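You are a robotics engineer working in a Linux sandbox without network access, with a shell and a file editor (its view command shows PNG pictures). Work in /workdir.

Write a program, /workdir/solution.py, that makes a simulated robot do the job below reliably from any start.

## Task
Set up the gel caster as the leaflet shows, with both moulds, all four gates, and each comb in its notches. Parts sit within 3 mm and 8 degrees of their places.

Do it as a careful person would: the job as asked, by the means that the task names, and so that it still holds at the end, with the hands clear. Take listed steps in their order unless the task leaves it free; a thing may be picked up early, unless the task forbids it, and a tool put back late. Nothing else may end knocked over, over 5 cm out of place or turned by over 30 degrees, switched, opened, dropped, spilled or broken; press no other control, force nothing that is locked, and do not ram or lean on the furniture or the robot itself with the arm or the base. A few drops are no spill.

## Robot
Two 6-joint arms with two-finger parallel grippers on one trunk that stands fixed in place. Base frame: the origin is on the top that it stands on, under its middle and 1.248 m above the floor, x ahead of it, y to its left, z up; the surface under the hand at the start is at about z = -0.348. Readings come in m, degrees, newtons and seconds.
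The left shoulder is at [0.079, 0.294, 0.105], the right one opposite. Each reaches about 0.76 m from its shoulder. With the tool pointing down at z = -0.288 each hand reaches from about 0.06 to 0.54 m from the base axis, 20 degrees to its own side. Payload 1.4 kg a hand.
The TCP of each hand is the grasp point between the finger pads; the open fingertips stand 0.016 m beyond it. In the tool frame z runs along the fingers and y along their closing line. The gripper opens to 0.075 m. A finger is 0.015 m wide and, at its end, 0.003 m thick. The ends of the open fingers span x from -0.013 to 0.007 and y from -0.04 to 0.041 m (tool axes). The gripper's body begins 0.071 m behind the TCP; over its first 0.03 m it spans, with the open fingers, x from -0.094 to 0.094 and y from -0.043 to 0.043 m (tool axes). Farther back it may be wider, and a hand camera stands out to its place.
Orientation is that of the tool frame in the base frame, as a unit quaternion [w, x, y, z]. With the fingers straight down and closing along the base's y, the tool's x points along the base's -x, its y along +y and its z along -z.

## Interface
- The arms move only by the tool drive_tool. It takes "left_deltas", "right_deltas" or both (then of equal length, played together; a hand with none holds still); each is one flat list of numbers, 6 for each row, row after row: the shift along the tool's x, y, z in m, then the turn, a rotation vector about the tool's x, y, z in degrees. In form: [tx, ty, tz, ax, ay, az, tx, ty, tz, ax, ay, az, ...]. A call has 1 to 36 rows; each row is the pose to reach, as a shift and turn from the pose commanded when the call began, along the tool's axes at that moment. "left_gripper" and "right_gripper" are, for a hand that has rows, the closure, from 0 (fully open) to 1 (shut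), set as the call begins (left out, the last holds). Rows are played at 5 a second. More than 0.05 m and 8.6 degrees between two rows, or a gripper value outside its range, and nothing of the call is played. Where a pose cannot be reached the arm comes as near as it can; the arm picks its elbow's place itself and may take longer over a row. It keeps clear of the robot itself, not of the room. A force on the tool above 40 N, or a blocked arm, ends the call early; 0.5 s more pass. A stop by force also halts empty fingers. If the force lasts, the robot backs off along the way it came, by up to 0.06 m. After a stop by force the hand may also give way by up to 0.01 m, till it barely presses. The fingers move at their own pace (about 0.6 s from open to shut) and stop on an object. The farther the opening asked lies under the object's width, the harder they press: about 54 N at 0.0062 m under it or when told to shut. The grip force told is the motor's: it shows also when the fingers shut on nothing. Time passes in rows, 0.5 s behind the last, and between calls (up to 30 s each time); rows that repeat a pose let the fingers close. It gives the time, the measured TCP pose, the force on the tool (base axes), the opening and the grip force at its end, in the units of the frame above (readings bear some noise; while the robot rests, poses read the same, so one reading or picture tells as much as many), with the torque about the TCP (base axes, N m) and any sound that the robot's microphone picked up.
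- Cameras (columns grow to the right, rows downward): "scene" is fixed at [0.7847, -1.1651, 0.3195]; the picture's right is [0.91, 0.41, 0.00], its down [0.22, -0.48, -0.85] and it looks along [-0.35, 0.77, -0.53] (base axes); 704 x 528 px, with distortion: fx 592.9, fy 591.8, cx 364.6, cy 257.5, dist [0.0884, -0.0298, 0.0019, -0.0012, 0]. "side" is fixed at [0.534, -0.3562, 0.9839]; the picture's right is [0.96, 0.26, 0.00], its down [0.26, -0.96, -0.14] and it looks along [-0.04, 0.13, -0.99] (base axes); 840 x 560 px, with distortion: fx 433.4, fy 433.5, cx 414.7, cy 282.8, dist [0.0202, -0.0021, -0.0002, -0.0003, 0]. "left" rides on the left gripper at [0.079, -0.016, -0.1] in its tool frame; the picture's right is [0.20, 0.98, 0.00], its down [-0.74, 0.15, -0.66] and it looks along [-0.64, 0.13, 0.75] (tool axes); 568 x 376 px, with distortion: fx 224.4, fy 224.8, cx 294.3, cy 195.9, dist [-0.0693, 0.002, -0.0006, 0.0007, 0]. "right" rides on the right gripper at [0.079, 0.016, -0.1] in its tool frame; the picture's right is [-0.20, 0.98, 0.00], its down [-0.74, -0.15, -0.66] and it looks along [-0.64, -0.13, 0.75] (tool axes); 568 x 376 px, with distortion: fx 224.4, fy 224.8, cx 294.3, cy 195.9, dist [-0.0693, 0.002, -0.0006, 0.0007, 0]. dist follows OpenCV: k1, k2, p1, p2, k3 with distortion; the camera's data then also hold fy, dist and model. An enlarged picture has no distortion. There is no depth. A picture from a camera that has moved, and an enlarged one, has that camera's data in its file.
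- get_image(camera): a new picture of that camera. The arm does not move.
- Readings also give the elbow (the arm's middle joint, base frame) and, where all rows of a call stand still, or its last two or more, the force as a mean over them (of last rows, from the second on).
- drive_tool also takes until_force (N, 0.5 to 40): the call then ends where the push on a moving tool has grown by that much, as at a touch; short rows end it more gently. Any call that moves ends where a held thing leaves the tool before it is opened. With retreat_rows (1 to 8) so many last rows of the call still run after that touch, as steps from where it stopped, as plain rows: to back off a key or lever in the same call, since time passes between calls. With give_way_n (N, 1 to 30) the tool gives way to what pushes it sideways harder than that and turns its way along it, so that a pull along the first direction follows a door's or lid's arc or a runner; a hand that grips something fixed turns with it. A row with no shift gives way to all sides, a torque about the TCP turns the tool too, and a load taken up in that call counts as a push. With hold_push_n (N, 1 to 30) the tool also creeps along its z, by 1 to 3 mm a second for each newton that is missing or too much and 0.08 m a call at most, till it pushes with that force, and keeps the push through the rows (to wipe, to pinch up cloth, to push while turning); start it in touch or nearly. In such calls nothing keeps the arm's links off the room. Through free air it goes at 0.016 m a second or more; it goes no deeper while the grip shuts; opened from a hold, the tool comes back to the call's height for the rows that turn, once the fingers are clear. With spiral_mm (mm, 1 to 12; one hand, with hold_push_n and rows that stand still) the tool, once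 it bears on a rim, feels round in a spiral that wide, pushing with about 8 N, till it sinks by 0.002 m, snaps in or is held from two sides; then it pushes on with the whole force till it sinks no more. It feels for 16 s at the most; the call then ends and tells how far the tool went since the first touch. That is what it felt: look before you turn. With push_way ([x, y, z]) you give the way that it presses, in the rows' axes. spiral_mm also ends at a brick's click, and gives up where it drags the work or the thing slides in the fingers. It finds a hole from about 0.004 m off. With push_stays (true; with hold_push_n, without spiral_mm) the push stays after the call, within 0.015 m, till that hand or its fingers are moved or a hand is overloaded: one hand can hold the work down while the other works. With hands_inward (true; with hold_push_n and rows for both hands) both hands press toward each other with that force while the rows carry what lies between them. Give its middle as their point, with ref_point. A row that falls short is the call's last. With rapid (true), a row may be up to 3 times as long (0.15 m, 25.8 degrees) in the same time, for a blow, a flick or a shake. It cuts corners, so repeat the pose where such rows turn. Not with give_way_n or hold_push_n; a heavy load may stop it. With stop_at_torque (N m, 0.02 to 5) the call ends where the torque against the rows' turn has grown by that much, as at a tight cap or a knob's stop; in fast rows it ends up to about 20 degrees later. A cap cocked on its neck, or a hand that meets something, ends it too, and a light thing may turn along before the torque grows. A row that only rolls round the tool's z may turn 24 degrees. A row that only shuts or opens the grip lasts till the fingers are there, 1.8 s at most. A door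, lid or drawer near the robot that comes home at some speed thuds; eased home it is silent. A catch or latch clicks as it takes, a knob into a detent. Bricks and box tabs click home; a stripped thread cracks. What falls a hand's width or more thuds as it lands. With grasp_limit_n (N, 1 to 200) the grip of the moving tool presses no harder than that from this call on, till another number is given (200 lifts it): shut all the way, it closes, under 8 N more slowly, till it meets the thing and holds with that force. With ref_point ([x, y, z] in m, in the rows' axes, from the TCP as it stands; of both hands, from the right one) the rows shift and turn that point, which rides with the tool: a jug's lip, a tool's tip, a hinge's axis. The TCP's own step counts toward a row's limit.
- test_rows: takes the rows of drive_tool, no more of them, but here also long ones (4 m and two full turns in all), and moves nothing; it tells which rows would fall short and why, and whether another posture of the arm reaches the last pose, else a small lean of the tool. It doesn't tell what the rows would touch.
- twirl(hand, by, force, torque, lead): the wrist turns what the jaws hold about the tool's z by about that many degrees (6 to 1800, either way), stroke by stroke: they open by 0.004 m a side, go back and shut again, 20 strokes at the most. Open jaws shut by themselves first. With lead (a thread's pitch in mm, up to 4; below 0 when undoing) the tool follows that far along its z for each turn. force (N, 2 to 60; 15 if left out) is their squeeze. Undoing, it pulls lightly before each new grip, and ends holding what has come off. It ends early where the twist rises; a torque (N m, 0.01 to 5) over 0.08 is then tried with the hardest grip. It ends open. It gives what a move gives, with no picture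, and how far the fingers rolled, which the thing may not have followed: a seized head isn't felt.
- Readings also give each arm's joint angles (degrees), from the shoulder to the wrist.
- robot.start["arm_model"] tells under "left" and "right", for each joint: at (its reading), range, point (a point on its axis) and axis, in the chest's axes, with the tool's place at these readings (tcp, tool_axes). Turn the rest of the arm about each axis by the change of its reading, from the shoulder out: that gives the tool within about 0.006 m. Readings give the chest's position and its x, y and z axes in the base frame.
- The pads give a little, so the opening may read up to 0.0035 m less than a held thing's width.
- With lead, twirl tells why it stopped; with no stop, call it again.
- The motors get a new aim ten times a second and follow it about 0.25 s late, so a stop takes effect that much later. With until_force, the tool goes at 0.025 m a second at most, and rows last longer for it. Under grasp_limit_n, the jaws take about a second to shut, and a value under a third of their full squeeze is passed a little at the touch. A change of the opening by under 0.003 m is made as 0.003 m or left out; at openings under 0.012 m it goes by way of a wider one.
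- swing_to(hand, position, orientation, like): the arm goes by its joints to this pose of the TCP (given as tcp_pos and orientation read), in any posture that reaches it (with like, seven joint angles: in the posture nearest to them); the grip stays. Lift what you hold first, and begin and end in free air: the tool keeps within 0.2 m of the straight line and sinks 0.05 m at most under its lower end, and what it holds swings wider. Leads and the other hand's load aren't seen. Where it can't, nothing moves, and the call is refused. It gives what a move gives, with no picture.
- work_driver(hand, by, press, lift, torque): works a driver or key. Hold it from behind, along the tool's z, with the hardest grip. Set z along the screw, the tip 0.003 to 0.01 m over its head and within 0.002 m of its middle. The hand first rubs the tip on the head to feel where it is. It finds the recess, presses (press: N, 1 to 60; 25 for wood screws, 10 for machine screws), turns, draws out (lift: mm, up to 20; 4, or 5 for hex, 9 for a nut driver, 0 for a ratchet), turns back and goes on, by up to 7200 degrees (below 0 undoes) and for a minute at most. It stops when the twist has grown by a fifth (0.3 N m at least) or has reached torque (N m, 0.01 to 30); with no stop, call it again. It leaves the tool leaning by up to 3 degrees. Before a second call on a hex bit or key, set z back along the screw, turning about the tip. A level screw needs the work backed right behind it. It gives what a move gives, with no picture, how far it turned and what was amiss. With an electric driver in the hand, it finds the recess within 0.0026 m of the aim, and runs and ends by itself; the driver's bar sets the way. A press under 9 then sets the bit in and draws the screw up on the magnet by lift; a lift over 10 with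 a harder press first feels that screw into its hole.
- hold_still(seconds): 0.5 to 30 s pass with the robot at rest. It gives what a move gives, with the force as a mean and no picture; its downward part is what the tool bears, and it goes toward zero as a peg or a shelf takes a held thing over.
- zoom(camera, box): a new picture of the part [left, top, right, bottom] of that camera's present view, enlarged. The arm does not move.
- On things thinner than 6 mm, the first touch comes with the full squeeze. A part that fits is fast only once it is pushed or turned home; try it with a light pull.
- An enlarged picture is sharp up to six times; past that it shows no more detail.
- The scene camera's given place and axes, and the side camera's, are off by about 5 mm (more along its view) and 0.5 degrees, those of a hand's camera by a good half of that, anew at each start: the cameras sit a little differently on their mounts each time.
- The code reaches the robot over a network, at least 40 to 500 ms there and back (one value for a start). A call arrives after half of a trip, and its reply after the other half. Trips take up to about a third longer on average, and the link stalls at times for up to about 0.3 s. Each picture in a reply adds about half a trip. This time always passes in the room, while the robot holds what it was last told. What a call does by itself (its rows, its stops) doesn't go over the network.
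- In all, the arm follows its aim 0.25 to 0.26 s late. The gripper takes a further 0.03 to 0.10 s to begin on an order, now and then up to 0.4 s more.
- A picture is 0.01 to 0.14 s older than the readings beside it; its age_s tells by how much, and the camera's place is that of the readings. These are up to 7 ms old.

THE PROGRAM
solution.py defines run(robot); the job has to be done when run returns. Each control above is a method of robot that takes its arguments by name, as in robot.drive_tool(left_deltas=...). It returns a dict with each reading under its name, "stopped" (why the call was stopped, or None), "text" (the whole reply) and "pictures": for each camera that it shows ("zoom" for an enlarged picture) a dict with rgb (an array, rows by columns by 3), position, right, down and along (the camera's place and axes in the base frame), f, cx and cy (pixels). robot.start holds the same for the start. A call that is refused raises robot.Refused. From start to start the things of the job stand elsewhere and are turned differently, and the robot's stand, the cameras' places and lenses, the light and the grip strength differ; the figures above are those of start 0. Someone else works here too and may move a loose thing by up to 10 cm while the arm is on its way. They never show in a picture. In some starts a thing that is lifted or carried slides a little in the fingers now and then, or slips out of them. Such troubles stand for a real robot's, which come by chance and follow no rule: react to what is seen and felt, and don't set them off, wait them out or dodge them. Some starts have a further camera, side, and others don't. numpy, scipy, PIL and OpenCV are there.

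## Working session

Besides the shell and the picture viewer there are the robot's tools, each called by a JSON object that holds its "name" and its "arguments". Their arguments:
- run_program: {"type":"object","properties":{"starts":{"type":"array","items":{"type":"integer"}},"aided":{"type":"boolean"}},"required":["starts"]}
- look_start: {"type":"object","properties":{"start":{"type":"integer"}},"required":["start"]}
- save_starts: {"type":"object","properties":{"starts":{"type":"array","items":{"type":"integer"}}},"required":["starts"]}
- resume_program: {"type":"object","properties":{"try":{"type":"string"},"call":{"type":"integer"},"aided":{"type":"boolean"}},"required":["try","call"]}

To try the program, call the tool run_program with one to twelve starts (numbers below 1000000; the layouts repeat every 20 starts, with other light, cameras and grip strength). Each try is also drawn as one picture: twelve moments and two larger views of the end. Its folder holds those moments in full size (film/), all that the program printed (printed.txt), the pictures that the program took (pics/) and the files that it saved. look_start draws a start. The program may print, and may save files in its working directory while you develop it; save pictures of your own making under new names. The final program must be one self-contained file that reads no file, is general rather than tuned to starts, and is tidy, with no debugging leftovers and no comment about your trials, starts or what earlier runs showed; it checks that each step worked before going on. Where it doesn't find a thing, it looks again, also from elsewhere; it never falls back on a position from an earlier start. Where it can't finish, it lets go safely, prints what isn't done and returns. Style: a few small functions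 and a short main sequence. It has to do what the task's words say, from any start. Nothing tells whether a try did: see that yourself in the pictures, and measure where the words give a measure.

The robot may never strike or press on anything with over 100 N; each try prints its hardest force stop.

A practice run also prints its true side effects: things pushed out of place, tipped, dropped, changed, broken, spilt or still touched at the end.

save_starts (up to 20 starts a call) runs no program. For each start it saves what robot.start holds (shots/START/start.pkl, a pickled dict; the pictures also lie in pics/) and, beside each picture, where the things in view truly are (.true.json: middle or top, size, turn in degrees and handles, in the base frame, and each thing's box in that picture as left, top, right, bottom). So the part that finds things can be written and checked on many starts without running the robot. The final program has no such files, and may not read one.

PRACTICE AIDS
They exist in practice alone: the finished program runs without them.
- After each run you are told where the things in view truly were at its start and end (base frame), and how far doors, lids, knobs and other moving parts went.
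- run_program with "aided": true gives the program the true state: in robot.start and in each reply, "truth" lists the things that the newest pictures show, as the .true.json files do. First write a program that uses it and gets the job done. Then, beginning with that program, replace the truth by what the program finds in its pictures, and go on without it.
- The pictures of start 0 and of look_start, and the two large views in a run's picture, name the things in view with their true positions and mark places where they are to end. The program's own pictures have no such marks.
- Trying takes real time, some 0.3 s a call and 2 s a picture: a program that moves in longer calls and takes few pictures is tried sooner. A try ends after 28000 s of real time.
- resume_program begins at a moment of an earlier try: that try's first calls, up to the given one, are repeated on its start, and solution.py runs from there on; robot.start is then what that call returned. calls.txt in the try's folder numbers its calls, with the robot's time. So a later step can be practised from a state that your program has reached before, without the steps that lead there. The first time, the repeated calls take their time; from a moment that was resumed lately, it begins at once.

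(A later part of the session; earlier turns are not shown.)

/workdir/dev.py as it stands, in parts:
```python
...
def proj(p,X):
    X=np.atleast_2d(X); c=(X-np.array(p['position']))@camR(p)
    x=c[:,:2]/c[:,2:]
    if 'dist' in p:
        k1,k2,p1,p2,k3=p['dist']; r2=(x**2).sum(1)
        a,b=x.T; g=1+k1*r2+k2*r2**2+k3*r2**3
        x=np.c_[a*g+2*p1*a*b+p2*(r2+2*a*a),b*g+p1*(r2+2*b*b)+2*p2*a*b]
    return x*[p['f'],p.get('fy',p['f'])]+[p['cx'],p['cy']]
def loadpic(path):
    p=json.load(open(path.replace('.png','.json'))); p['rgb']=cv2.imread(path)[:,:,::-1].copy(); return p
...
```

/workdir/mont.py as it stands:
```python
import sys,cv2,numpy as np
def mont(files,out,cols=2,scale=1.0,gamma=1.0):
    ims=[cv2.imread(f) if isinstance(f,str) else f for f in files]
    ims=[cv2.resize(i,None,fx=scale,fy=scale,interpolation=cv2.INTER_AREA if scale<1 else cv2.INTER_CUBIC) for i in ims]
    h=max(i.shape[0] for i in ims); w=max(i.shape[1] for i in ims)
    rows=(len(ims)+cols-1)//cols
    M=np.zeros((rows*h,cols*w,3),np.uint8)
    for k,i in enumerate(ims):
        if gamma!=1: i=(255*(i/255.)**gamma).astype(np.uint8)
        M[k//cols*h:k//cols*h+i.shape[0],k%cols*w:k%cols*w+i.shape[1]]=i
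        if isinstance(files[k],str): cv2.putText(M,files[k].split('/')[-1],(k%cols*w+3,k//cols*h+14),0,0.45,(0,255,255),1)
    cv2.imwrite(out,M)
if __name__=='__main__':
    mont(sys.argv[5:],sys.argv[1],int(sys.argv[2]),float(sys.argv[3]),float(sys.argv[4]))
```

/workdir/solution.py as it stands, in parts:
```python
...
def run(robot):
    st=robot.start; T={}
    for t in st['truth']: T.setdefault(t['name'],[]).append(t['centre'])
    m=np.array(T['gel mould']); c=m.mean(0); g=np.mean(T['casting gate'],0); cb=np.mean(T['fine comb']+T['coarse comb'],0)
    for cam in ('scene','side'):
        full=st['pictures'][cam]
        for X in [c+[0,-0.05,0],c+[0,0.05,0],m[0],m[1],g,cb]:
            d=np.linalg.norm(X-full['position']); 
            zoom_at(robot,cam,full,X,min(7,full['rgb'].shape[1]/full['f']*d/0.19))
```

View /workdir/v/a.png

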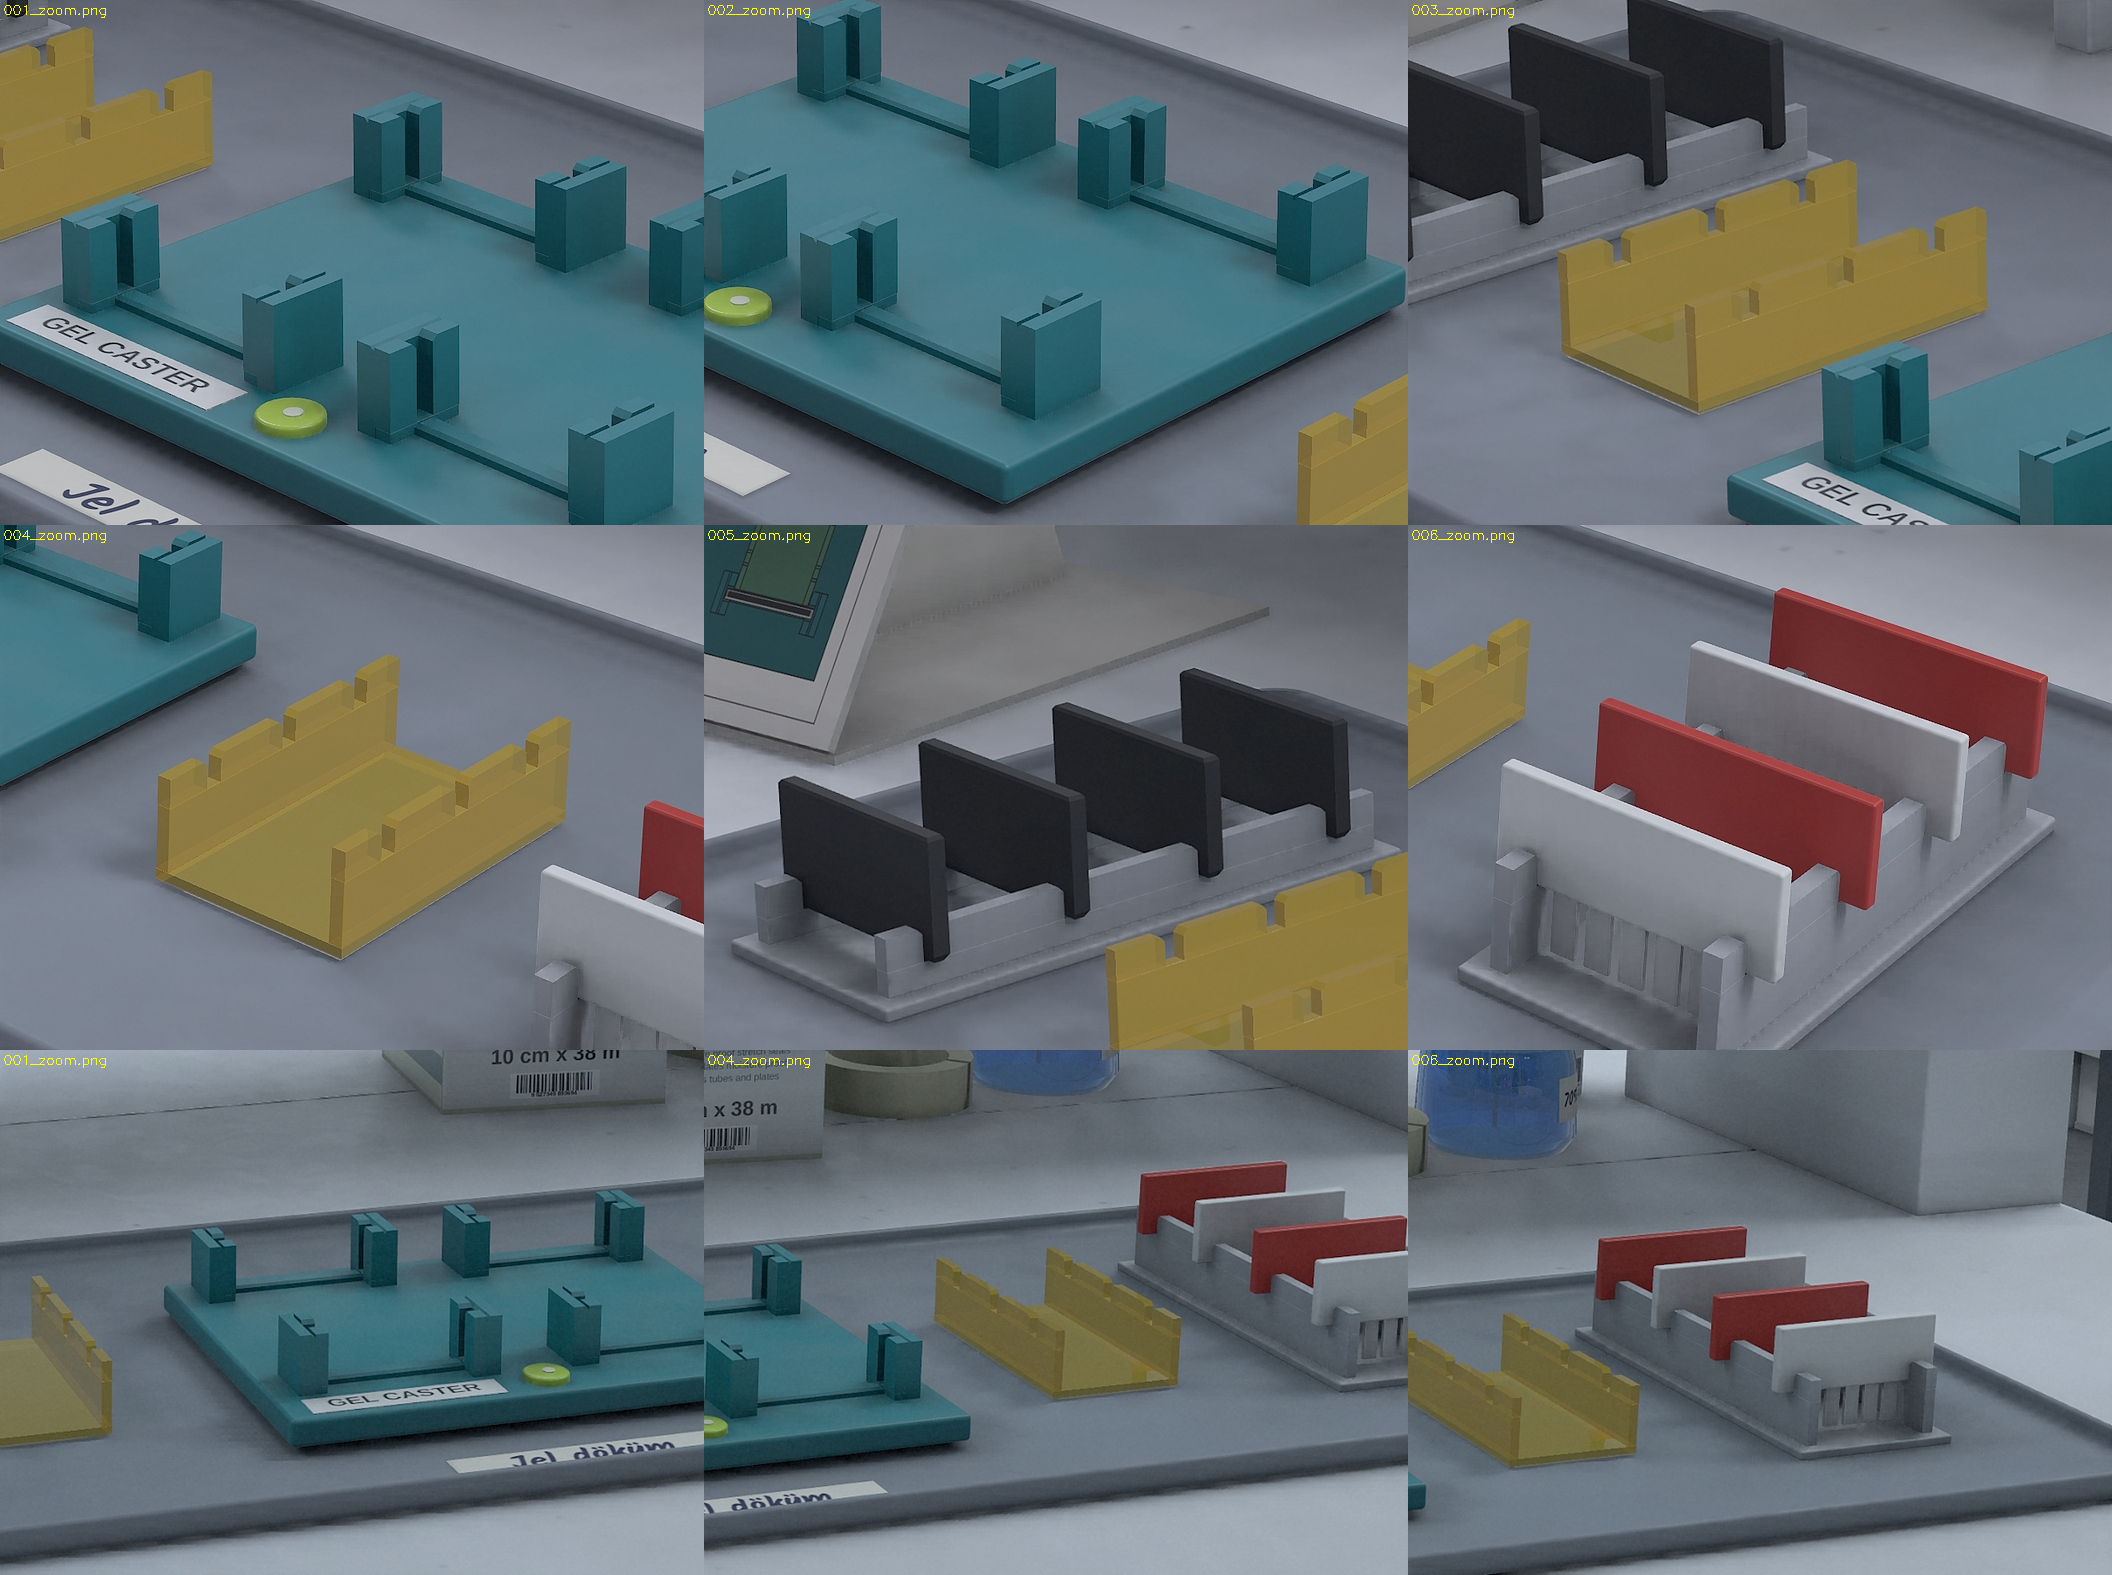

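```bash
cd /workdir; cat > core.py <<'EOF'
import itertools
import cv2
import numpy as np
from scipy.spatial import ConvexHull
from scipy.spatial.transform import Rotation

MM = 0.001
DEG = np.pi / 180
inv = np.linalg.inv


def pose(xyz=(0, 0, 0), turn=(0, 0, 0)):
    T = np.eye(4)
    T[:3, :3] = Rotation.from_rotvec(turn).as_matrix()
    T[:3, 3] = xyz
    return T


def twist(T):
    return np.r_[T[:3, 3], Rotation.from_matrix(T[:3, :3]).as_rotvec()]


def apply(T, points):
    return points @ T[:3, :3].T + T[:3, 3]


def box(xs, ys, zs):
    return list(itertools.product(xs, ys, zs))


class Model:
    def __init__(self, solids, step=1.5):
        self.solids = [np.array(s, float) * MM for s in solids]
        self.planes = np.tile([0, 0, 0, -1.0], (len(solids), 26, 1))
        samples, index = [], []
        most = 0
        for k, corners in enumerate(self.solids):
            planes = np.unique(ConvexHull(corners).equations.round(7) + 0.0, axis=0)
            self.planes[k, :len(planes)] = planes
            most = max(most, len(planes))
            on = abs(corners @ planes[:, :3].T + planes[:, 3]) < 1e-6
            for i, j in itertools.combinations(range(len(corners)), 2):
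                faces = planes[on[i] & on[j], :3]
                span = corners[j] - corners[i]
                length = np.linalg.norm(span)
                if len(faces) == 2 and length > 1.4 * MM:
                    count = max(1, round(length / (step * MM)))
                    for t in (np.arange(count) + 0.5) / count:
                        samples.append([corners[i] + t * span, span / length, *faces])
                        index.append((k, i, j, t))
        self.planes = self.planes[:, :most]
        samples = np.array(samples)
        dual = np.linalg.pinv(samples[:, 2:])
        around = [self.contains(samples[:, 0] + dual @ (np.array(s) * 0.05 * MM))
                  for s in ((1, 1), (1, -1), (-1, 1))]
        real = np.isin(np.sum(around, 0), (0, 2))
        self.points, self.tangents = samples[real, 0], samples[real, 1]
        self.normals = samples[real, 2:]
        self.index = np.array(index)[real]

    def contains(self, points):
        return ((self.planes[..., :3] @ points.T + self.planes[..., 3:]) < 0).all(1).any(0)

    def hides(self, points, eye):
        at = self.planes[..., :3] @ points.T + self.planes[..., 3:] + 0.02 * MM
        to = (self.planes[..., :3] @ eye + self.planes[..., 3])[..., None]
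        with np.errstate(divide="ignore", invalid="ignore"):
            t = at / (at - to)
        enter = np.where(at > 0, np.where(to < 0, t, 2), 0).max(1)
        leave = np.where((at <= 0) & (to > 0), t, 1).min(1)
        return (enter < leave).any(0)


class View:
    def __init__(self, picture):
        rgb, f = picture["rgb"], picture["f"]
        self.f, self.centre = f, np.array([picture["cx"], picture["cy"]])
        if "dist" in picture:
            K = np.array([[f, 0, picture["cx"]], [0, picture["fy"], picture["cy"]], [0, 0, 1]])
            square = K.copy()
            square[1, 1] = f
            rgb = cv2.undistort(rgb, K, np.array(picture["dist"], float), None, square)
        self.rgb = rgb
        self.size = np.array(rgb.shape[1::-1])
        axes = np.array([picture[k] for k in ("right", "down", "along")]).T
        self.pose = pose(picture["position"], Rotation.from_matrix(axes).as_rotvec())
        self.tone = cv2.GaussianBlur(np.sqrt(rgb.astype(np.float32) + 4) * 10, (0, 0), 0.8)

    def project(self, points):
        local = apply(inv(self.pose), points)
        return self.f * local[..., :2] / np.maximum(local[..., 2:], 1e-3) + self.centre

    def inside(self, pixels, margin=3):
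        return ((pixels > margin) & (pixels < self.size - 1 - margin)).all(-1)


def sample(image, pixels):
    pixels = pixels.astype(np.float32)
    return cv2.remap(image, pixels[..., 0], pixels[..., 1], cv2.INTER_LINEAR, borderMode=cv2.BORDER_REPLICATE)


def visible(view, bodies, others=()):
    out=[]
    for b,(model, T) in enumerate(bodies):
        P = apply(T, model.points)
        keep = np.flatnonzero(view.inside(view.project(P)))
        for m2, T2 in [*bodies, *others]:
            back = inv(T2)
            keep = keep[~m2.hides(apply(back, P[keep]), apply(back, view.pose[:3, 3]))]
        out.append((P[keep], model.tangents[keep] @ T[:3, :3].T, keep))
    return out


def normals2d(view, P, D):
    uv = view.project(P)
    along = view.project(P + 1e-4 * D) - uv
    along /= np.linalg.norm(along, axis=1, keepdims=True) + 1e-12
    return uv, along, along[:, ::-1] * [-1, 1]


def edge_profile(view, uv, along, across, reach):
    steps = np.arange(-reach - 1, reach + 2)
    line = uv[:, None] + steps[:, None] * across[:, None]
    tone = sum(sample(view.tone, line + s * along[:, None]) for s in (-2, -1, 0, 1, 2)) / 5
    return np.linalg.norm(tone[:, 2:] - tone[:, :-2], axis=2) / 2


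def edge_peaks(profile):
    a, b, c = profile[:, :-2], profile[:, 1:-1], profile[:, 2:]
    peak = (b > a) & (b >= c) & (b > 0.9)
    where = np.arange(b.shape[1]) - b.shape[1] // 2 + 0.5 * (a - c) / np.minimum(a - 2 * b + c, -1e-6)
    return where, peak * b / (b + 3)
EOF
cat > cad.py <<'EOF'
from core import *
def caster_solids(p):
    S=[box((-p['px'],p['px']),(p['py0'],p['py1']),(p['pz0'],p['pz']))]
    H=p['H']; z=p['pz']-0.5
    for cx in (-p['bay'],p['bay']):
        for sy in (-1,1):
            S.append(box((cx-p['a0']-0.5,cx+p['a0']+0.5),(sy*p['s0'],sy*p['s1']),(z,p['sz'])))
            for sx in (-1,1):
                X=lambda *a:[cx+sx*v for v in a]; Y=lambda *a:[sy*v for v in a]
                S.append(box(X(p['a1'],p['a2']),Y(p['b0'],p['b3']),(z,))+box(X(p['a1']),Y(p['b0'],p['b3']),(H-p['wz'],))+box(X(p['a1']+p['wx'],p['a2']),Y(p['b0'],p['b3']),(H,)))
                for slot,end,s in ((p['b1'],p['b0'],-1),(p['b2'],p['b3'],1)):
                    xs=X(p['a0'],p['a1'])
                    S.append(box(xs,Y(slot,end),(z,))+box(xs,Y(slot),(H-p['cz'],))+box(xs,Y(slot+s*p['cy'],end),(H,)))
    return S
CASTER=dict(px=108,py0=-88,py1=70,pz0=2,pz=12,H=38,bay=52,a0=30,a1=35,a2=41,b0=42,b1=50.5,b2=56.5,b3=65,s0=50.5,s1=56.5,sz=15,wz=2,wx=1.5,cz=2,cy=2)
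def mould_solids(p):
    S=[box((-p['wi'],p['wi']),(-p['L'],p['L']),(0,p['fl']))]
    for s in (-1,1):
        xs=(s*p['wi'],s*p['wo'])
        S.append(box(xs,(-p['L'],p['L']),(0,p['nz'])))
        n,w,c,H=p['ny'],p['nw'],p['cy'],p['H']
        for y0,y1,c0,c1 in ((-p['L'],-n-w,0,1),(-n+w,-w,1,1),(w,n-w,1,1),(n+w,p['L'],1,0)):
            S.append(box(xs,(y0,y1),(p['nz'],))+box(xs,(y0+c*c0,y1-c*c1),(H,))+(box(xs,(y0,),(H-p['cz'],)) if c0 else [])+(box(xs,(y1,),(H-p['cz'],)) if c1 else []))
    return S
MOULD=dict(wi=25,wo=29,L=50,fl=3,nz=22,ny=32,nw=3,cy=2,cz=2,H=30)
def holder_solids(p):
    S=[box((-p['px'],p['px']),(-p['py'],p['py']),(0,p['pz']))]
    for s in (-1,1):
        xs=(s*p['wi'],s*p['wo'])
        S.append(box(xs,(-p['L'],p['L']),(p['pz']-0.5,p['nz'])))
        w,c,H=p['nw'],p['cy'],p['H']
        for y0,y1,c0,c1 in ((-p['L'],-66-w,0,1),(-66+w,-22-w,1,1),(-22+w,22-w,1,1),(22+w,66-w,1,1),(66+w,p['L'],1,0)):
            S.append(box(xs,(y0,y1),(p['nz'],))+box(xs,(y0+c*c0,y1-c*c1),(H,))+(box(xs,(y0,),(H-p['cz'],)) if c0 else [])+(box(xs,(y1,),(H-p['cz'],)) if c1 else []))
    return S
GH=dict(px=36,py=85,pz=3,wi=24,wo=29,L=81,nz=11,nw=3,cy=2,cz=2,H=20)
CH=dict(px=36,py=85,pz=3,wi=24,wo=29,L=81,nz=23,nw=3,cy=2,cz=2,H=32)
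def gate_solids(p):
    ys=(-p['t'],p['t'])
    return [box((-p['w'],p['w']),ys,(p['top'],p['top']-p['h']+p['cz']))+box((-p['w']+p['cx'],p['w']-p['cx']),ys,(p['top']-p['h'],))]
GATE=dict(w=34,t=2.5,top=0,h=34,cx=2,cz=2)
def comb_solids(p):
    ys=(-p['t'],p['t'])
    return [box((-p['w'],p['w']),ys,(p['top'],p['top']-p['h']))]
COMB=dict(w=37,t=2.5,top=0,h=28)
EOF
cat > cal.py <<'EOF'
from dev import loadpic
from cad import *
import glob,json,sys
np.set_printoptions(precision=3,suppress=True,linewidth=160)
def draw(view,bodies,others=(),scale=1,col=(0,0,255),img=None):
    if img is None:
        img=(255*(view.rgb[:,:,::-1]/255.)**0.7).astype(np.uint8); img=cv2.resize(img,None,fx=scale,fy=scale,interpolation=cv2.INTER_CUBIC)
    for P,D,_ in visible(view,bodies,others):
        for u,v in view.project(P):
            x,y=int(round((u+.5)*scale-.5)),int(round((v+.5)*scale-.5))
            img[y:y+1+(scale>1),x:x+1+(scale>1)]=col
    return img
def shift_search(view,bodies,reach,rolls=(0,)):
    vis=visible(view,bodies); P=np.vstack([v[0] for v in vis]); D=np.vstack([v[1] for v in vis])
    k=max(1,len(P)//500); P,D=P[::k],D[::k]
    uv,al,ac=normals2d(view,P,D)
    t=cv2.GaussianBlur(view.tone,(0,0),1.5)
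    gx=cv2.Sobel(t,-1,1,0)/8; gy=cv2.Sobel(t,-1,0,1)/8
    maps=[]
    for a in np.arange(8)*np.pi/8:
        g=np.linalg.norm(gx*np.cos(a)+gy*np.sin(a),axis=2)-0.7*np.linalg.norm(-gx*np.sin(a)+gy*np.cos(a),axis=2); g=np.maximum(g,0)
        m=cv2.GaussianBlur((g/(g+1.5)).astype(np.float32),(0,0),1.5); m-=cv2.GaussianBlur(m,(0,0),10)
        maps.append(np.pad(m,2*reach+60))
    best=(-1e9,)
    for r in rolls:
        c,s=np.cos(r),np.sin(r); mid=uv.mean(0); R=np.array([[c,-s],[s,c]])
        q=(uv-mid)@R.T+mid; b=np.round((np.arctan2(ac[:,1],ac[:,0])+r)/(np.pi/8)).astype(int)%8
        S=0
        for (x,y),k in zip(np.round(q).astype(int)+2*reach+60,b): S=S+maps[k][y-reach:y+reach+1,x-reach:x+reach+1]
        i=np.unravel_index(S.argmax(),S.shape)
        if S[i]>best[0]: best=(S[i],q+[i[1]-reach,i[0]-reach])
    a=np.c_[(best[1]-view.centre)/view.f,np.ones(len(P))]; b=np.c_[(uv-view.centre)/view.f,np.ones(len(P))]
    a/=np.linalg.norm(a,axis=1,keepdims=True); b/=np.linalg.norm(b,axis=1,keepdims=True)
    R=Rotation.align_vectors(b,a)[0]
    view.pose=view.pose@pose(turn=R.as_rotvec())
def measure(view,bodies,sig,others=()):
    vis=visible(view,bodies,others); P=np.vstack([v[0] for v in vis]); D=np.vstack([v[1] for v in vis])
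    uv,al,ac=normals2d(view,P,D)
    d,s=edge_peaks(edge_profile(view,uv,al,ac,int(3*sig+3)))
    w=s*np.exp(-0.5*(d/sig)**2); W=w.sum(1)
    r=(w*d).sum(1)/(W+1e-9)
    return vis,P,uv,ac,r,W/(W+0.15)
def camjac(view,P,ac):
    J=[]; T=view.pose; u0=view.project(P)
    for k in range(6):
        e=np.zeros(6); e[k]=1e-6; view.pose=T@pose(e[:3],e[3:]); J.append(((view.project(P)-u0)*ac).sum(1)/1e-6)
    view.pose=T; return np.array(J).T
def fitcam(view,bodies,sigs=(8,8,6,6,4,4,3,3,2,2,1.5,1.5,1.2,1.2),prior=(0.01,3*DEG),others=()):
    T0=view.pose.copy(); I=np.diag([1/prior[0]**2]*3+[1/prior[1]**2]*3)
    for sig in sigs:
        vis,P,uv,ac,r,w=measure(view,bodies,sig,others); J=camjac(view,P,ac); ww=w/sig**2/3
        x=np.linalg.solve(J.T@(ww[:,None]*J)+I,J.T@(ww*r)-I@twist(inv(T0)@view.pose))
        view.pose=view.pose@pose(x[:3],x[3:])
    return w.mean(),np.sqrt((w*r*r).sum()/w.sum())
def layout(start):
    th={}
    for f in glob.glob(f'/workdir/shots/{start%20}/pics/*.true.json'):
        for t in json.load(open(f))['things']: th[(t['name'],tuple(t['centre']))]=t
    m=[t for t in th.values() if t['name']=='gel mould']
    c=np.mean([t['centre'] for t in m],0)-[0,0,0.015]
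    return pose(c,(0,0,m[0]['yaw']*DEG))
EOF
cat > t1.py <<'EOF'
from cal import *
from mont import mont
M=Model(caster_solids(CASTER)); print(len(M.points))
ims=[]
for f,s in [('runs/007_start2/pics/001_zoom.png',2),('runs/007_start2/pics/002_zoom.png',2),('runs/003_start0/pics/009_zoom.png',0),('runs/003_start0/pics/006_zoom.png',0)]:
    v=View(loadpic(f)); B=[(M,layout(s))]
    shift_search(v,B,80); print(fitcam(v,B,prior=(0.005,0.5*DEG))); ims.append(draw(v,B))
mont(ims,'v/a.png',2)
EOF
time python3 t1.py
```

```text
3296
(np.float64(0.4301458790607703), np.float64(1.3194808215242158))
(np.float64(0.42370047986532094), np.float64(1.2632267268584665))
(np.float64(0.5250882003645276), np.float64(0.9724295176668281))
(np.float64(0.6363830689205561), np.float64(1.0333879455273385))
real	0m3.009s
user	0m2.479s
sys	0m0.360s
```

View /workdir/v/a.png

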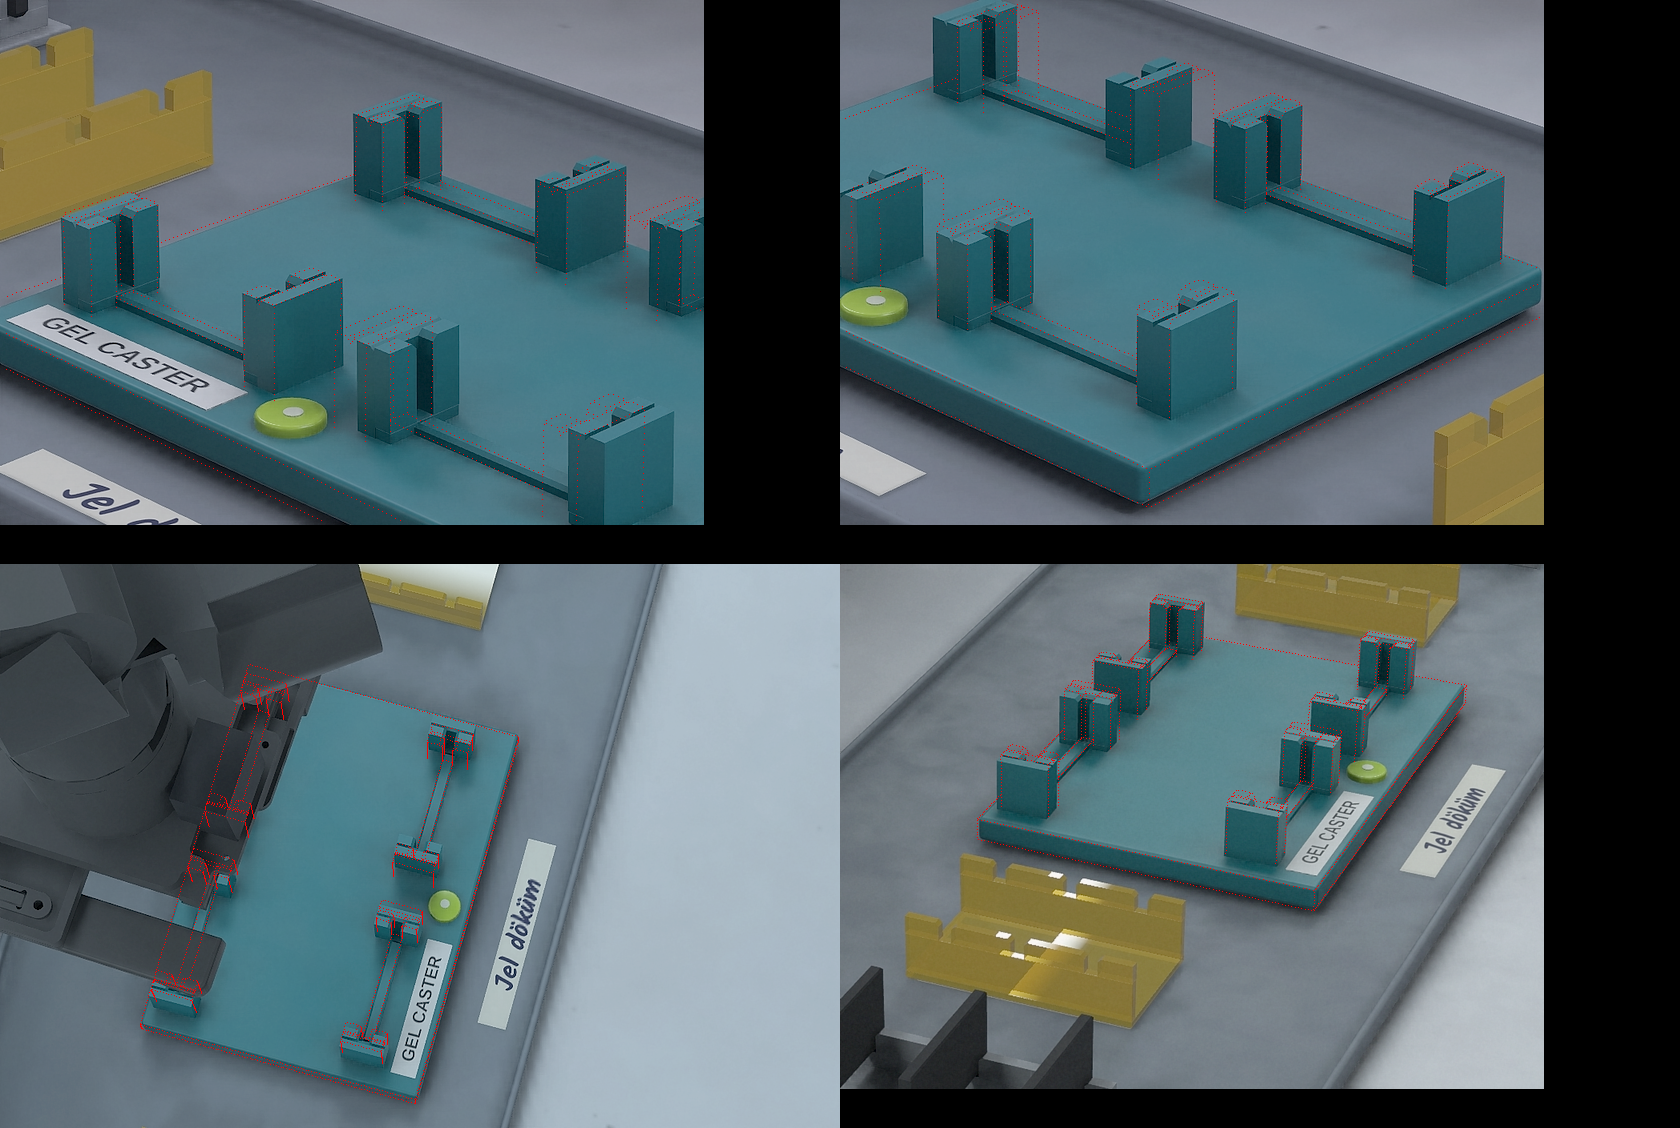

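```bash
cd /workdir; cat >> cal.py <<'EOF'
def bundle(items,build,params,free,sigs,psig=2.0,verbose=True):
    """items: list of dict(view,placer,prior) ; build(params)->list of solid lists ; placer(models)->bodies [(model_idx,T)]"""
    p0=dict(params); p=dict(params)
    for it in items: it.setdefault('T0',it['view'].pose.copy())
    for sig in sigs:
        models=[Model(s) for s in build(p)]
        def pts(q):
            out=[]
            for m,S in zip(models,build(q)):
                k,i,j=m.index[:,:3].astype(int).T; t=m.index[:,3:]
                A=np.array([S[a][b] for a,b in zip(k,i)],float); B=np.array([S[a][b] for a,b in zip(k,j)],float)
                out.append((A+t*(B-A))*MM)
            return out
        base=pts(p); dP=[[ (a-b)/0.01 for a,b in zip(pts({**p,n:p[n]+0.01}),base)] for n in free]
        n=len(free); N=n+6*len(items); H=np.zeros((N,N)); g=np.zeros(N); st=[]
        for c,it in enumerate(items):
            v=it['view']; B=[(models[k],T) for k,T in it['bodies']]
            s=max(1.0,sig*it.get('k',1))
            vis,P,uv,ac,r,w=measure(v,B,s,it.get('others',()))
            Jp=[]
            for d in dP:
                dd=np.vstack([d[k][vs[2]]@T[:3,:3].T for (k,T),vs in zip(it['bodies'],vis)])
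                Jp.append(((v.project(P+dd*1e-3)-uv)*ac).sum(1)/1e-3)
            J=np.zeros((len(P),N)); 
            if n: J[:,:n]=np.array(Jp).T
            J[:,n+6*c:n+6*c+6]=camjac(v,P,ac); ww=w/s**2/3
            H+=J.T@(ww[:,None]*J); g+=J.T@(ww*r)
            I=np.diag([1/it['prior'][0]**2]*3+[1/it['prior'][1]**2]*3); sl=slice(n+6*c,n+6*c+6)
            H[sl,sl]+=I; g[sl]-=I@twist(inv(it['T0'])@v.pose); st.append(round(w.mean(),2))
        for i,nm in enumerate(free): H[i,i]+=1/psig**2; g[i]-=(p[nm]-p0[nm])/psig**2
        x=np.linalg.solve(H,g)
        for i,nm in enumerate(free): p[nm]+=x[i]
        for c,it in enumerate(items): it['view'].pose=it['view'].pose@pose(x[n+6*c:n+6*c+3],x[n+6*c+3:n+6*c+6])
    if verbose: print({k:round(float(v),2) for k,v in p.items()},[float(s) for s in st])
    return p
EOF
cat > t2.py <<'EOF'
from cal import *
from mont import mont
C=dict(CASTER); C.update(bay=56,px=107.5,py0=-87.5,py1=69.5)
M=Model(caster_solids(C)); items=[]
for f,s in [('007_start2/pics/001',2),('007_start2/pics/002',2),('007_start2/pics/003',2),('007_start15/pics/001',15),('007_start15/pics/002',15),('003_start0/pics/009',0),('003_start0/pics/006',0),('007_start2/pics/007',2),('007_start2/pics/008',2),('007_start15/pics/007',15),('007_start15/pics/008',15)]:
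    v=View(loadpic(f'runs/{f}_zoom.png')); B=[(M,layout(s))]; T0=v.pose.copy()
    shift_search(v,B,80); items.append(dict(view=v,bodies=[(0,layout(s))],prior=(0.005,0.5*DEG),T0=T0))
free=[k for k in C if k not in('H',)]
p=bundle(items,lambda q:[caster_solids(q)],C,[k for k in free if k not in ('wz','wx','cz','cy')],[5,5,4,4,3,3,2,2,2])
p=bundle(items,lambda q:[caster_solids(q)],p,free,[2,1.5,1.5,1.2,1.2,1,1,1])
M=Model(caster_solids(p))
for f in ['023','024','029','030','045','050']:
    v=View(loadpic(f'runs/005_start0/pics/{f}_zoom.png')); B=[(M,layout(0))]; T0=v.pose.copy()
    shift_search(v,B,110,np.arange(-6,7,1)*DEG); print(fitcam(v,B),twist(inv(T0)@v.pose)/([MM]*3+[DEG]*3)); items.append(dict(view=v,bodies=[(0,layout(0))],prior=(0.01,4*DEG),T0=T0,k=1.5))
p=bundle(items,lambda q:[caster_solids(q)],p,free,[2,1.5,1.5,1.2,1.2,1,1,1])
M=Model(caster_solids(p),0.7)
mont([draw(it['view'],[(M,it['bodies'][0][1])]) for it in items[-6:]],'v/a.png',3)
EOF
time python3 t2.py
```

```text
{'px': 107.07, 'py0': -87.38, 'py1': 68.84, 'pz0': 3.59, 'pz': 13.69, 'H': 38.0, 'bay': 55.87, 'a0': 29.54, 'a1': 34.71, 'a2': 40.93, 'b0': 41.39, 'b1': 50.71, 'b2': 55.86, 'b3': 65.24, 's0': 50.56, 's1': 56.99, 'sz': 13.94, 'wz': 2.0, 'wx': 1.5, 'cz': 2.0, 'cy': 2.0} [0.82, 0.82, 0.81, 0.83, 0.83, 0.69, 0.83, 0.83, 0.83, 0.84, 0.84]
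{'px': 106.93, 'py0': -87.32, 'py1': 69.05, 'pz0': 3.62, 'pz': 13.73, 'H': 38.0, 'bay': 55.86, 'a0': 29.51, 'a1': 34.71, 'a2': 40.93, 'b0': 41.36, 'b1': 50.5, 'b2': 56.07, 'b3': 65.24, 's0': 50.68, 's1': 57.05, 'sz': 13.83, 'wz': 1.46, 'wx': 1.42, 'cz': 1.53, 'cy': 1.48} [0.76, 0.77, 0.76, 0.79, 0.79, 0.6, 0.77, 0.79, 0.79, 0.8, 0.8]
(np.float64(0.6999918142045427), np.float64(0.7866502457101933)) [ 6.99  -2.575 -1.295 -0.807 -1.033  5.012]
(np.float64(0.7120156724460042), np.float64(0.7523660863670866)) [ 8.599 -3.325 -2.181 -1.189 -1.538  4.603]
(np.float64(0.7961945949792718), np.float64(0.5593622515373577)) [15.817 -4.34   2.493 -2.89  -4.403  2.089]
(np.float64(0.7261238343660473), np.float64(0.7821953743096707)) [16.317 -4.75   0.721 -3.212 -4.292  1.75 ]
(np.float64(0.7635736843789299), np.float64(0.7902613305385128)) [ 4.69  -1.015 -7.706  3.387 -2.295 -1.32 ]
(np.float64(0.6432689780716137), np.float64(0.7560825211541058)) [  5.534  -4.186 -11.725   2.723  -2.378  -1.568]
{'px': 106.86, 'py0': -87.26, 'py1': 69.07, 'pz0': 3.54, 'pz': 13.81, 'H': 38.0, 'bay': 55.84, 'a0': 29.5, 'a1': 34.7, 'a2': 40.92, 'b0': 41.39, 'b1': 50.54, 'b2': 56.13, 'b3': 65.31, 's0': 50.68, 's1': 57.05, 'sz': 13.83, 'wz': 1.42, 'wx': 1.43, 'cz': 1.51, 'cy': 1.49} [0.79, 0.79, 0.78, 0.79, 0.78, 0.61, 0.77, 0.79, 0.79, 0.8, 0.8, 0.72, 0.74, 0.81, 0.8, 0.78, 0.68]
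real	0m12.224s
user	0m16.748s
sys	0m1.057s
```

View /workdir/v/a.png

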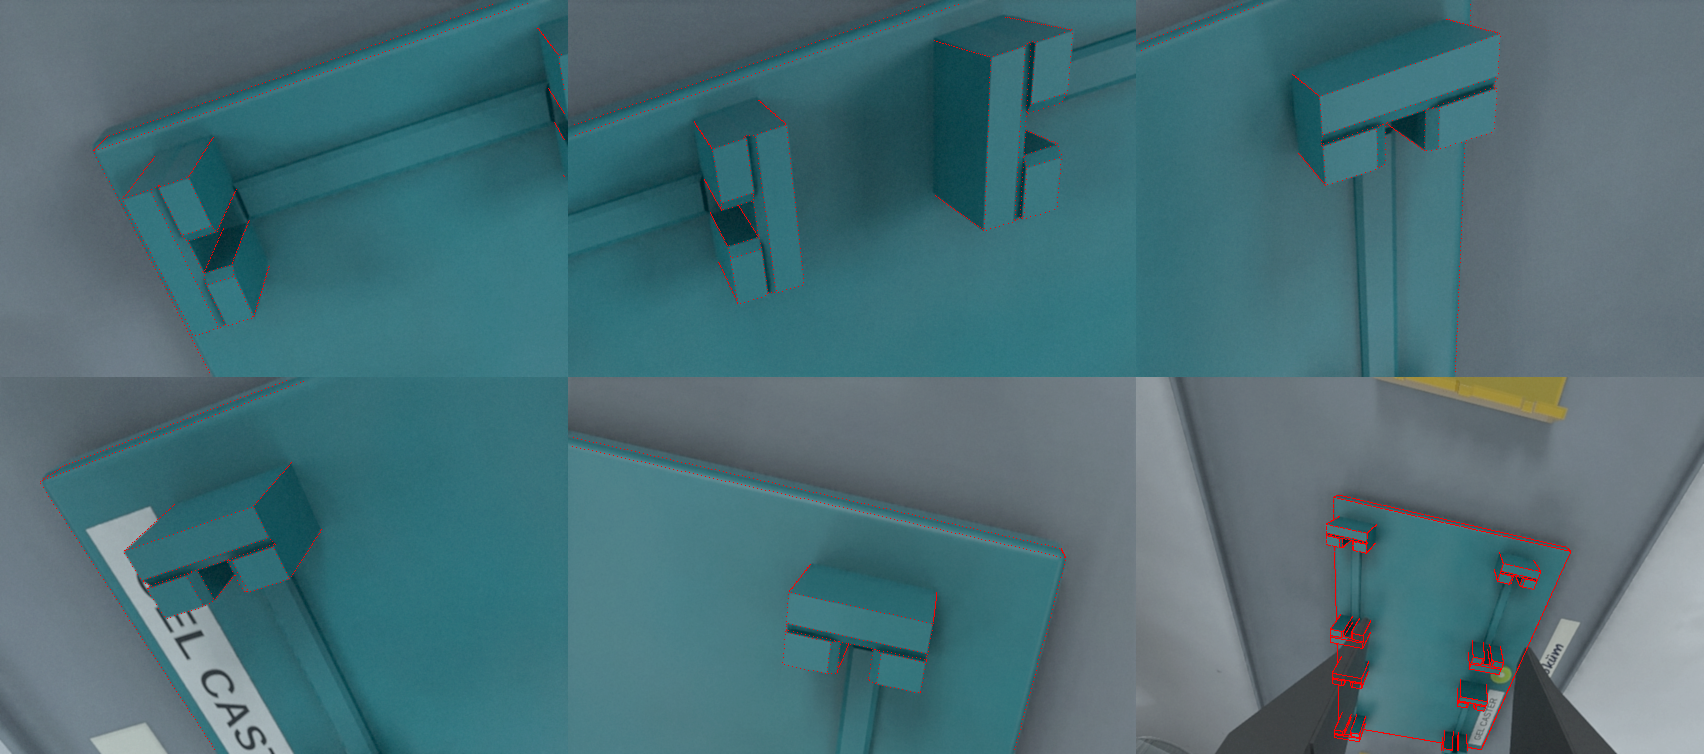

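```bash
cd /workdir; cat > t3.py <<'EOF'
from cal import *
from mont import mont
C=dict(px=107.2,py0=-87.4,py1=69.3,pz0=3.6,pz=13.9,H=38,bay=56,a0=29.6,a1=34.8,a2=41,b0=41.5,b1=50.7,b2=56.3,b3=65.5,s0=50.7,s1=56.3,sz=17,wz=1.5,wx=1.5,cz=1.5,cy=1.5)
def collect(M,bodies,fixed,hand):
    items=[]
    for f,s in fixed+hand:
        v=View(loadpic(f'runs/{f}_zoom.png')); bs=bodies(s,v); B=[(M[k],T) for k,T in bs]; T0=v.pose.copy()
        if (f,s) in fixed:
            shift_search(v,B,80); items.append(dict(view=v,bodies=bs,prior=(0.005,0.5*DEG),T0=T0))
        else:
            shift_search(v,B,110,np.arange(-6,7,1)*DEG); fitcam(v,B); items.append(dict(view=v,bodies=bs,prior=(0.01,4*DEG),T0=T0,k=1.5))
    return items
if __name__=='__main__':
  M=[Model(caster_solids(C))]
  items=collect(M,lambda s,v:[(0,layout(s))],[('007_start2/pics/001',2),('007_start2/pics/002',2),('007_start2/pics/003',2),('007_start15/pics/001',15),('007_start15/pics/002',15),('003_start0/pics/006',0),('007_start2/pics/007',2),('007_start2/pics/008',2),('007_start15/pics/007',15),('007_start15/pics/008',15)],[(f'005_start0/pics/{f}',0) for f in ['023','024','029','030','045','050']])
  bundle(items,lambda q:[caster_solids(q)],C,[],[4,3,2,2])
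  p=bundle(items,lambda q:[caster_solids(q)],C,[k for k in C if k not in('H','bay')],[2,1.5,1.5,1.2,1.2,1,1,1])
  # mould
  def mb(s,v):
    L=layout(s); c=[L@pose((x,0,0)) for x in(-0.195,0.195)]
    return [(0,min(c,key=lambda T:np.linalg.norm(v.project(T[:3,3])-v.size/2)))]
  P=dict(MOULD); M=[Model(mould_solids(P))]
  items=collect(M,mb,[('007_start2/pics/003',2),('007_start2/pics/004',2),('007_start15/pics/003',15),('007_start15/pics/004',15),('003_start0/pics/007',0),('003_start0/pics/008',0),('003_start0/pics/012',0),('007_start2/pics/009',2),('007_start15/pics/009',15)],[(f'005_start0/pics/{f}',0) for f in ['004','009']])
  fr=[k for k in P if k not in('L',)]
  p=bundle(items,lambda q:[mould_solids(q)],P,[k for k in fr if k not in ('cy','cz')],[4,4,3,3,2,2])
  p=bundle(items,lambda q:[mould_solids(q)],p,fr,[2,1.5,1.5,1.2,1.2,1,1,1])
  M=Model(mould_solids(p),0.8)
  mont([draw(it['view'],[(M,it['bodies'][0][1])]) for it in items[:2]+items[-2:]],'v/a.png',2)
EOF
time python3 t3.py
```

```text
{'px': 107.2, 'py0': -87.4, 'py1': 69.3, 'pz0': 3.6, 'pz': 13.9, 'H': 38.0, 'bay': 56.0, 'a0': 29.6, 'a1': 34.8, 'a2': 41.0, 'b0': 41.5, 'b1': 50.7, 'b2': 56.3, 'b3': 65.5, 's0': 50.7, 's1': 56.3, 'sz': 17.0, 'wz': 1.5, 'wx': 1.5, 'cz': 1.5, 'cy': 1.5} [0.8, 0.8, 0.8, 0.81, 0.81, 0.83, 0.83, 0.83, 0.84, 0.84, 0.79, 0.82, 0.84, 0.83, 0.84, 0.77]
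{'px': 107.15, 'py0': -87.48, 'py1': 69.36, 'pz0': 3.41, 'pz': 13.72, 'H': 38.0, 'bay': 56.0, 'a0': 29.58, 'a1': 34.8, 'a2': 41.03, 'b0': 41.52, 'b1': 50.7, 'b2': 56.29, 'b3': 65.48, 's0': 50.36, 's1': 56.21, 'sz': 16.58, 'wz': 1.41, 'wx': 1.43, 'cz': 1.49, 'cy': 1.53} [0.76, 0.75, 0.76, 0.74, 0.74, 0.77, 0.79, 0.79, 0.8, 0.8, 0.67, 0.77, 0.81, 0.78, 0.78, 0.68]
{'wi': 25.06, 'wo': 28.91, 'L': 50.0, 'fl': 2.69, 'nz': 20.81, 'ny': 32.0, 'nw': 2.7, 'cy': 2.0, 'cz': 2.0, 'H': 28.93} [0.79, 0.82, 0.82, 0.82, 0.82, 0.81, 0.82, 0.84, 0.82, 0.82, 0.81]
{'wi': 25.04, 'wo': 29.0, 'L': 50.0, 'fl': 2.69, 'nz': 20.64, 'ny': 32.04, 'nw': 2.89, 'cy': 1.49, 'cz': 1.62, 'H': 28.8} [0.77, 0.8, 0.8, 0.8, 0.76, 0.78, 0.77, 0.79, 0.79, 0.8, 0.78]
real	0m12.602s
user	0m14.600s
sys	0m1.213s
```

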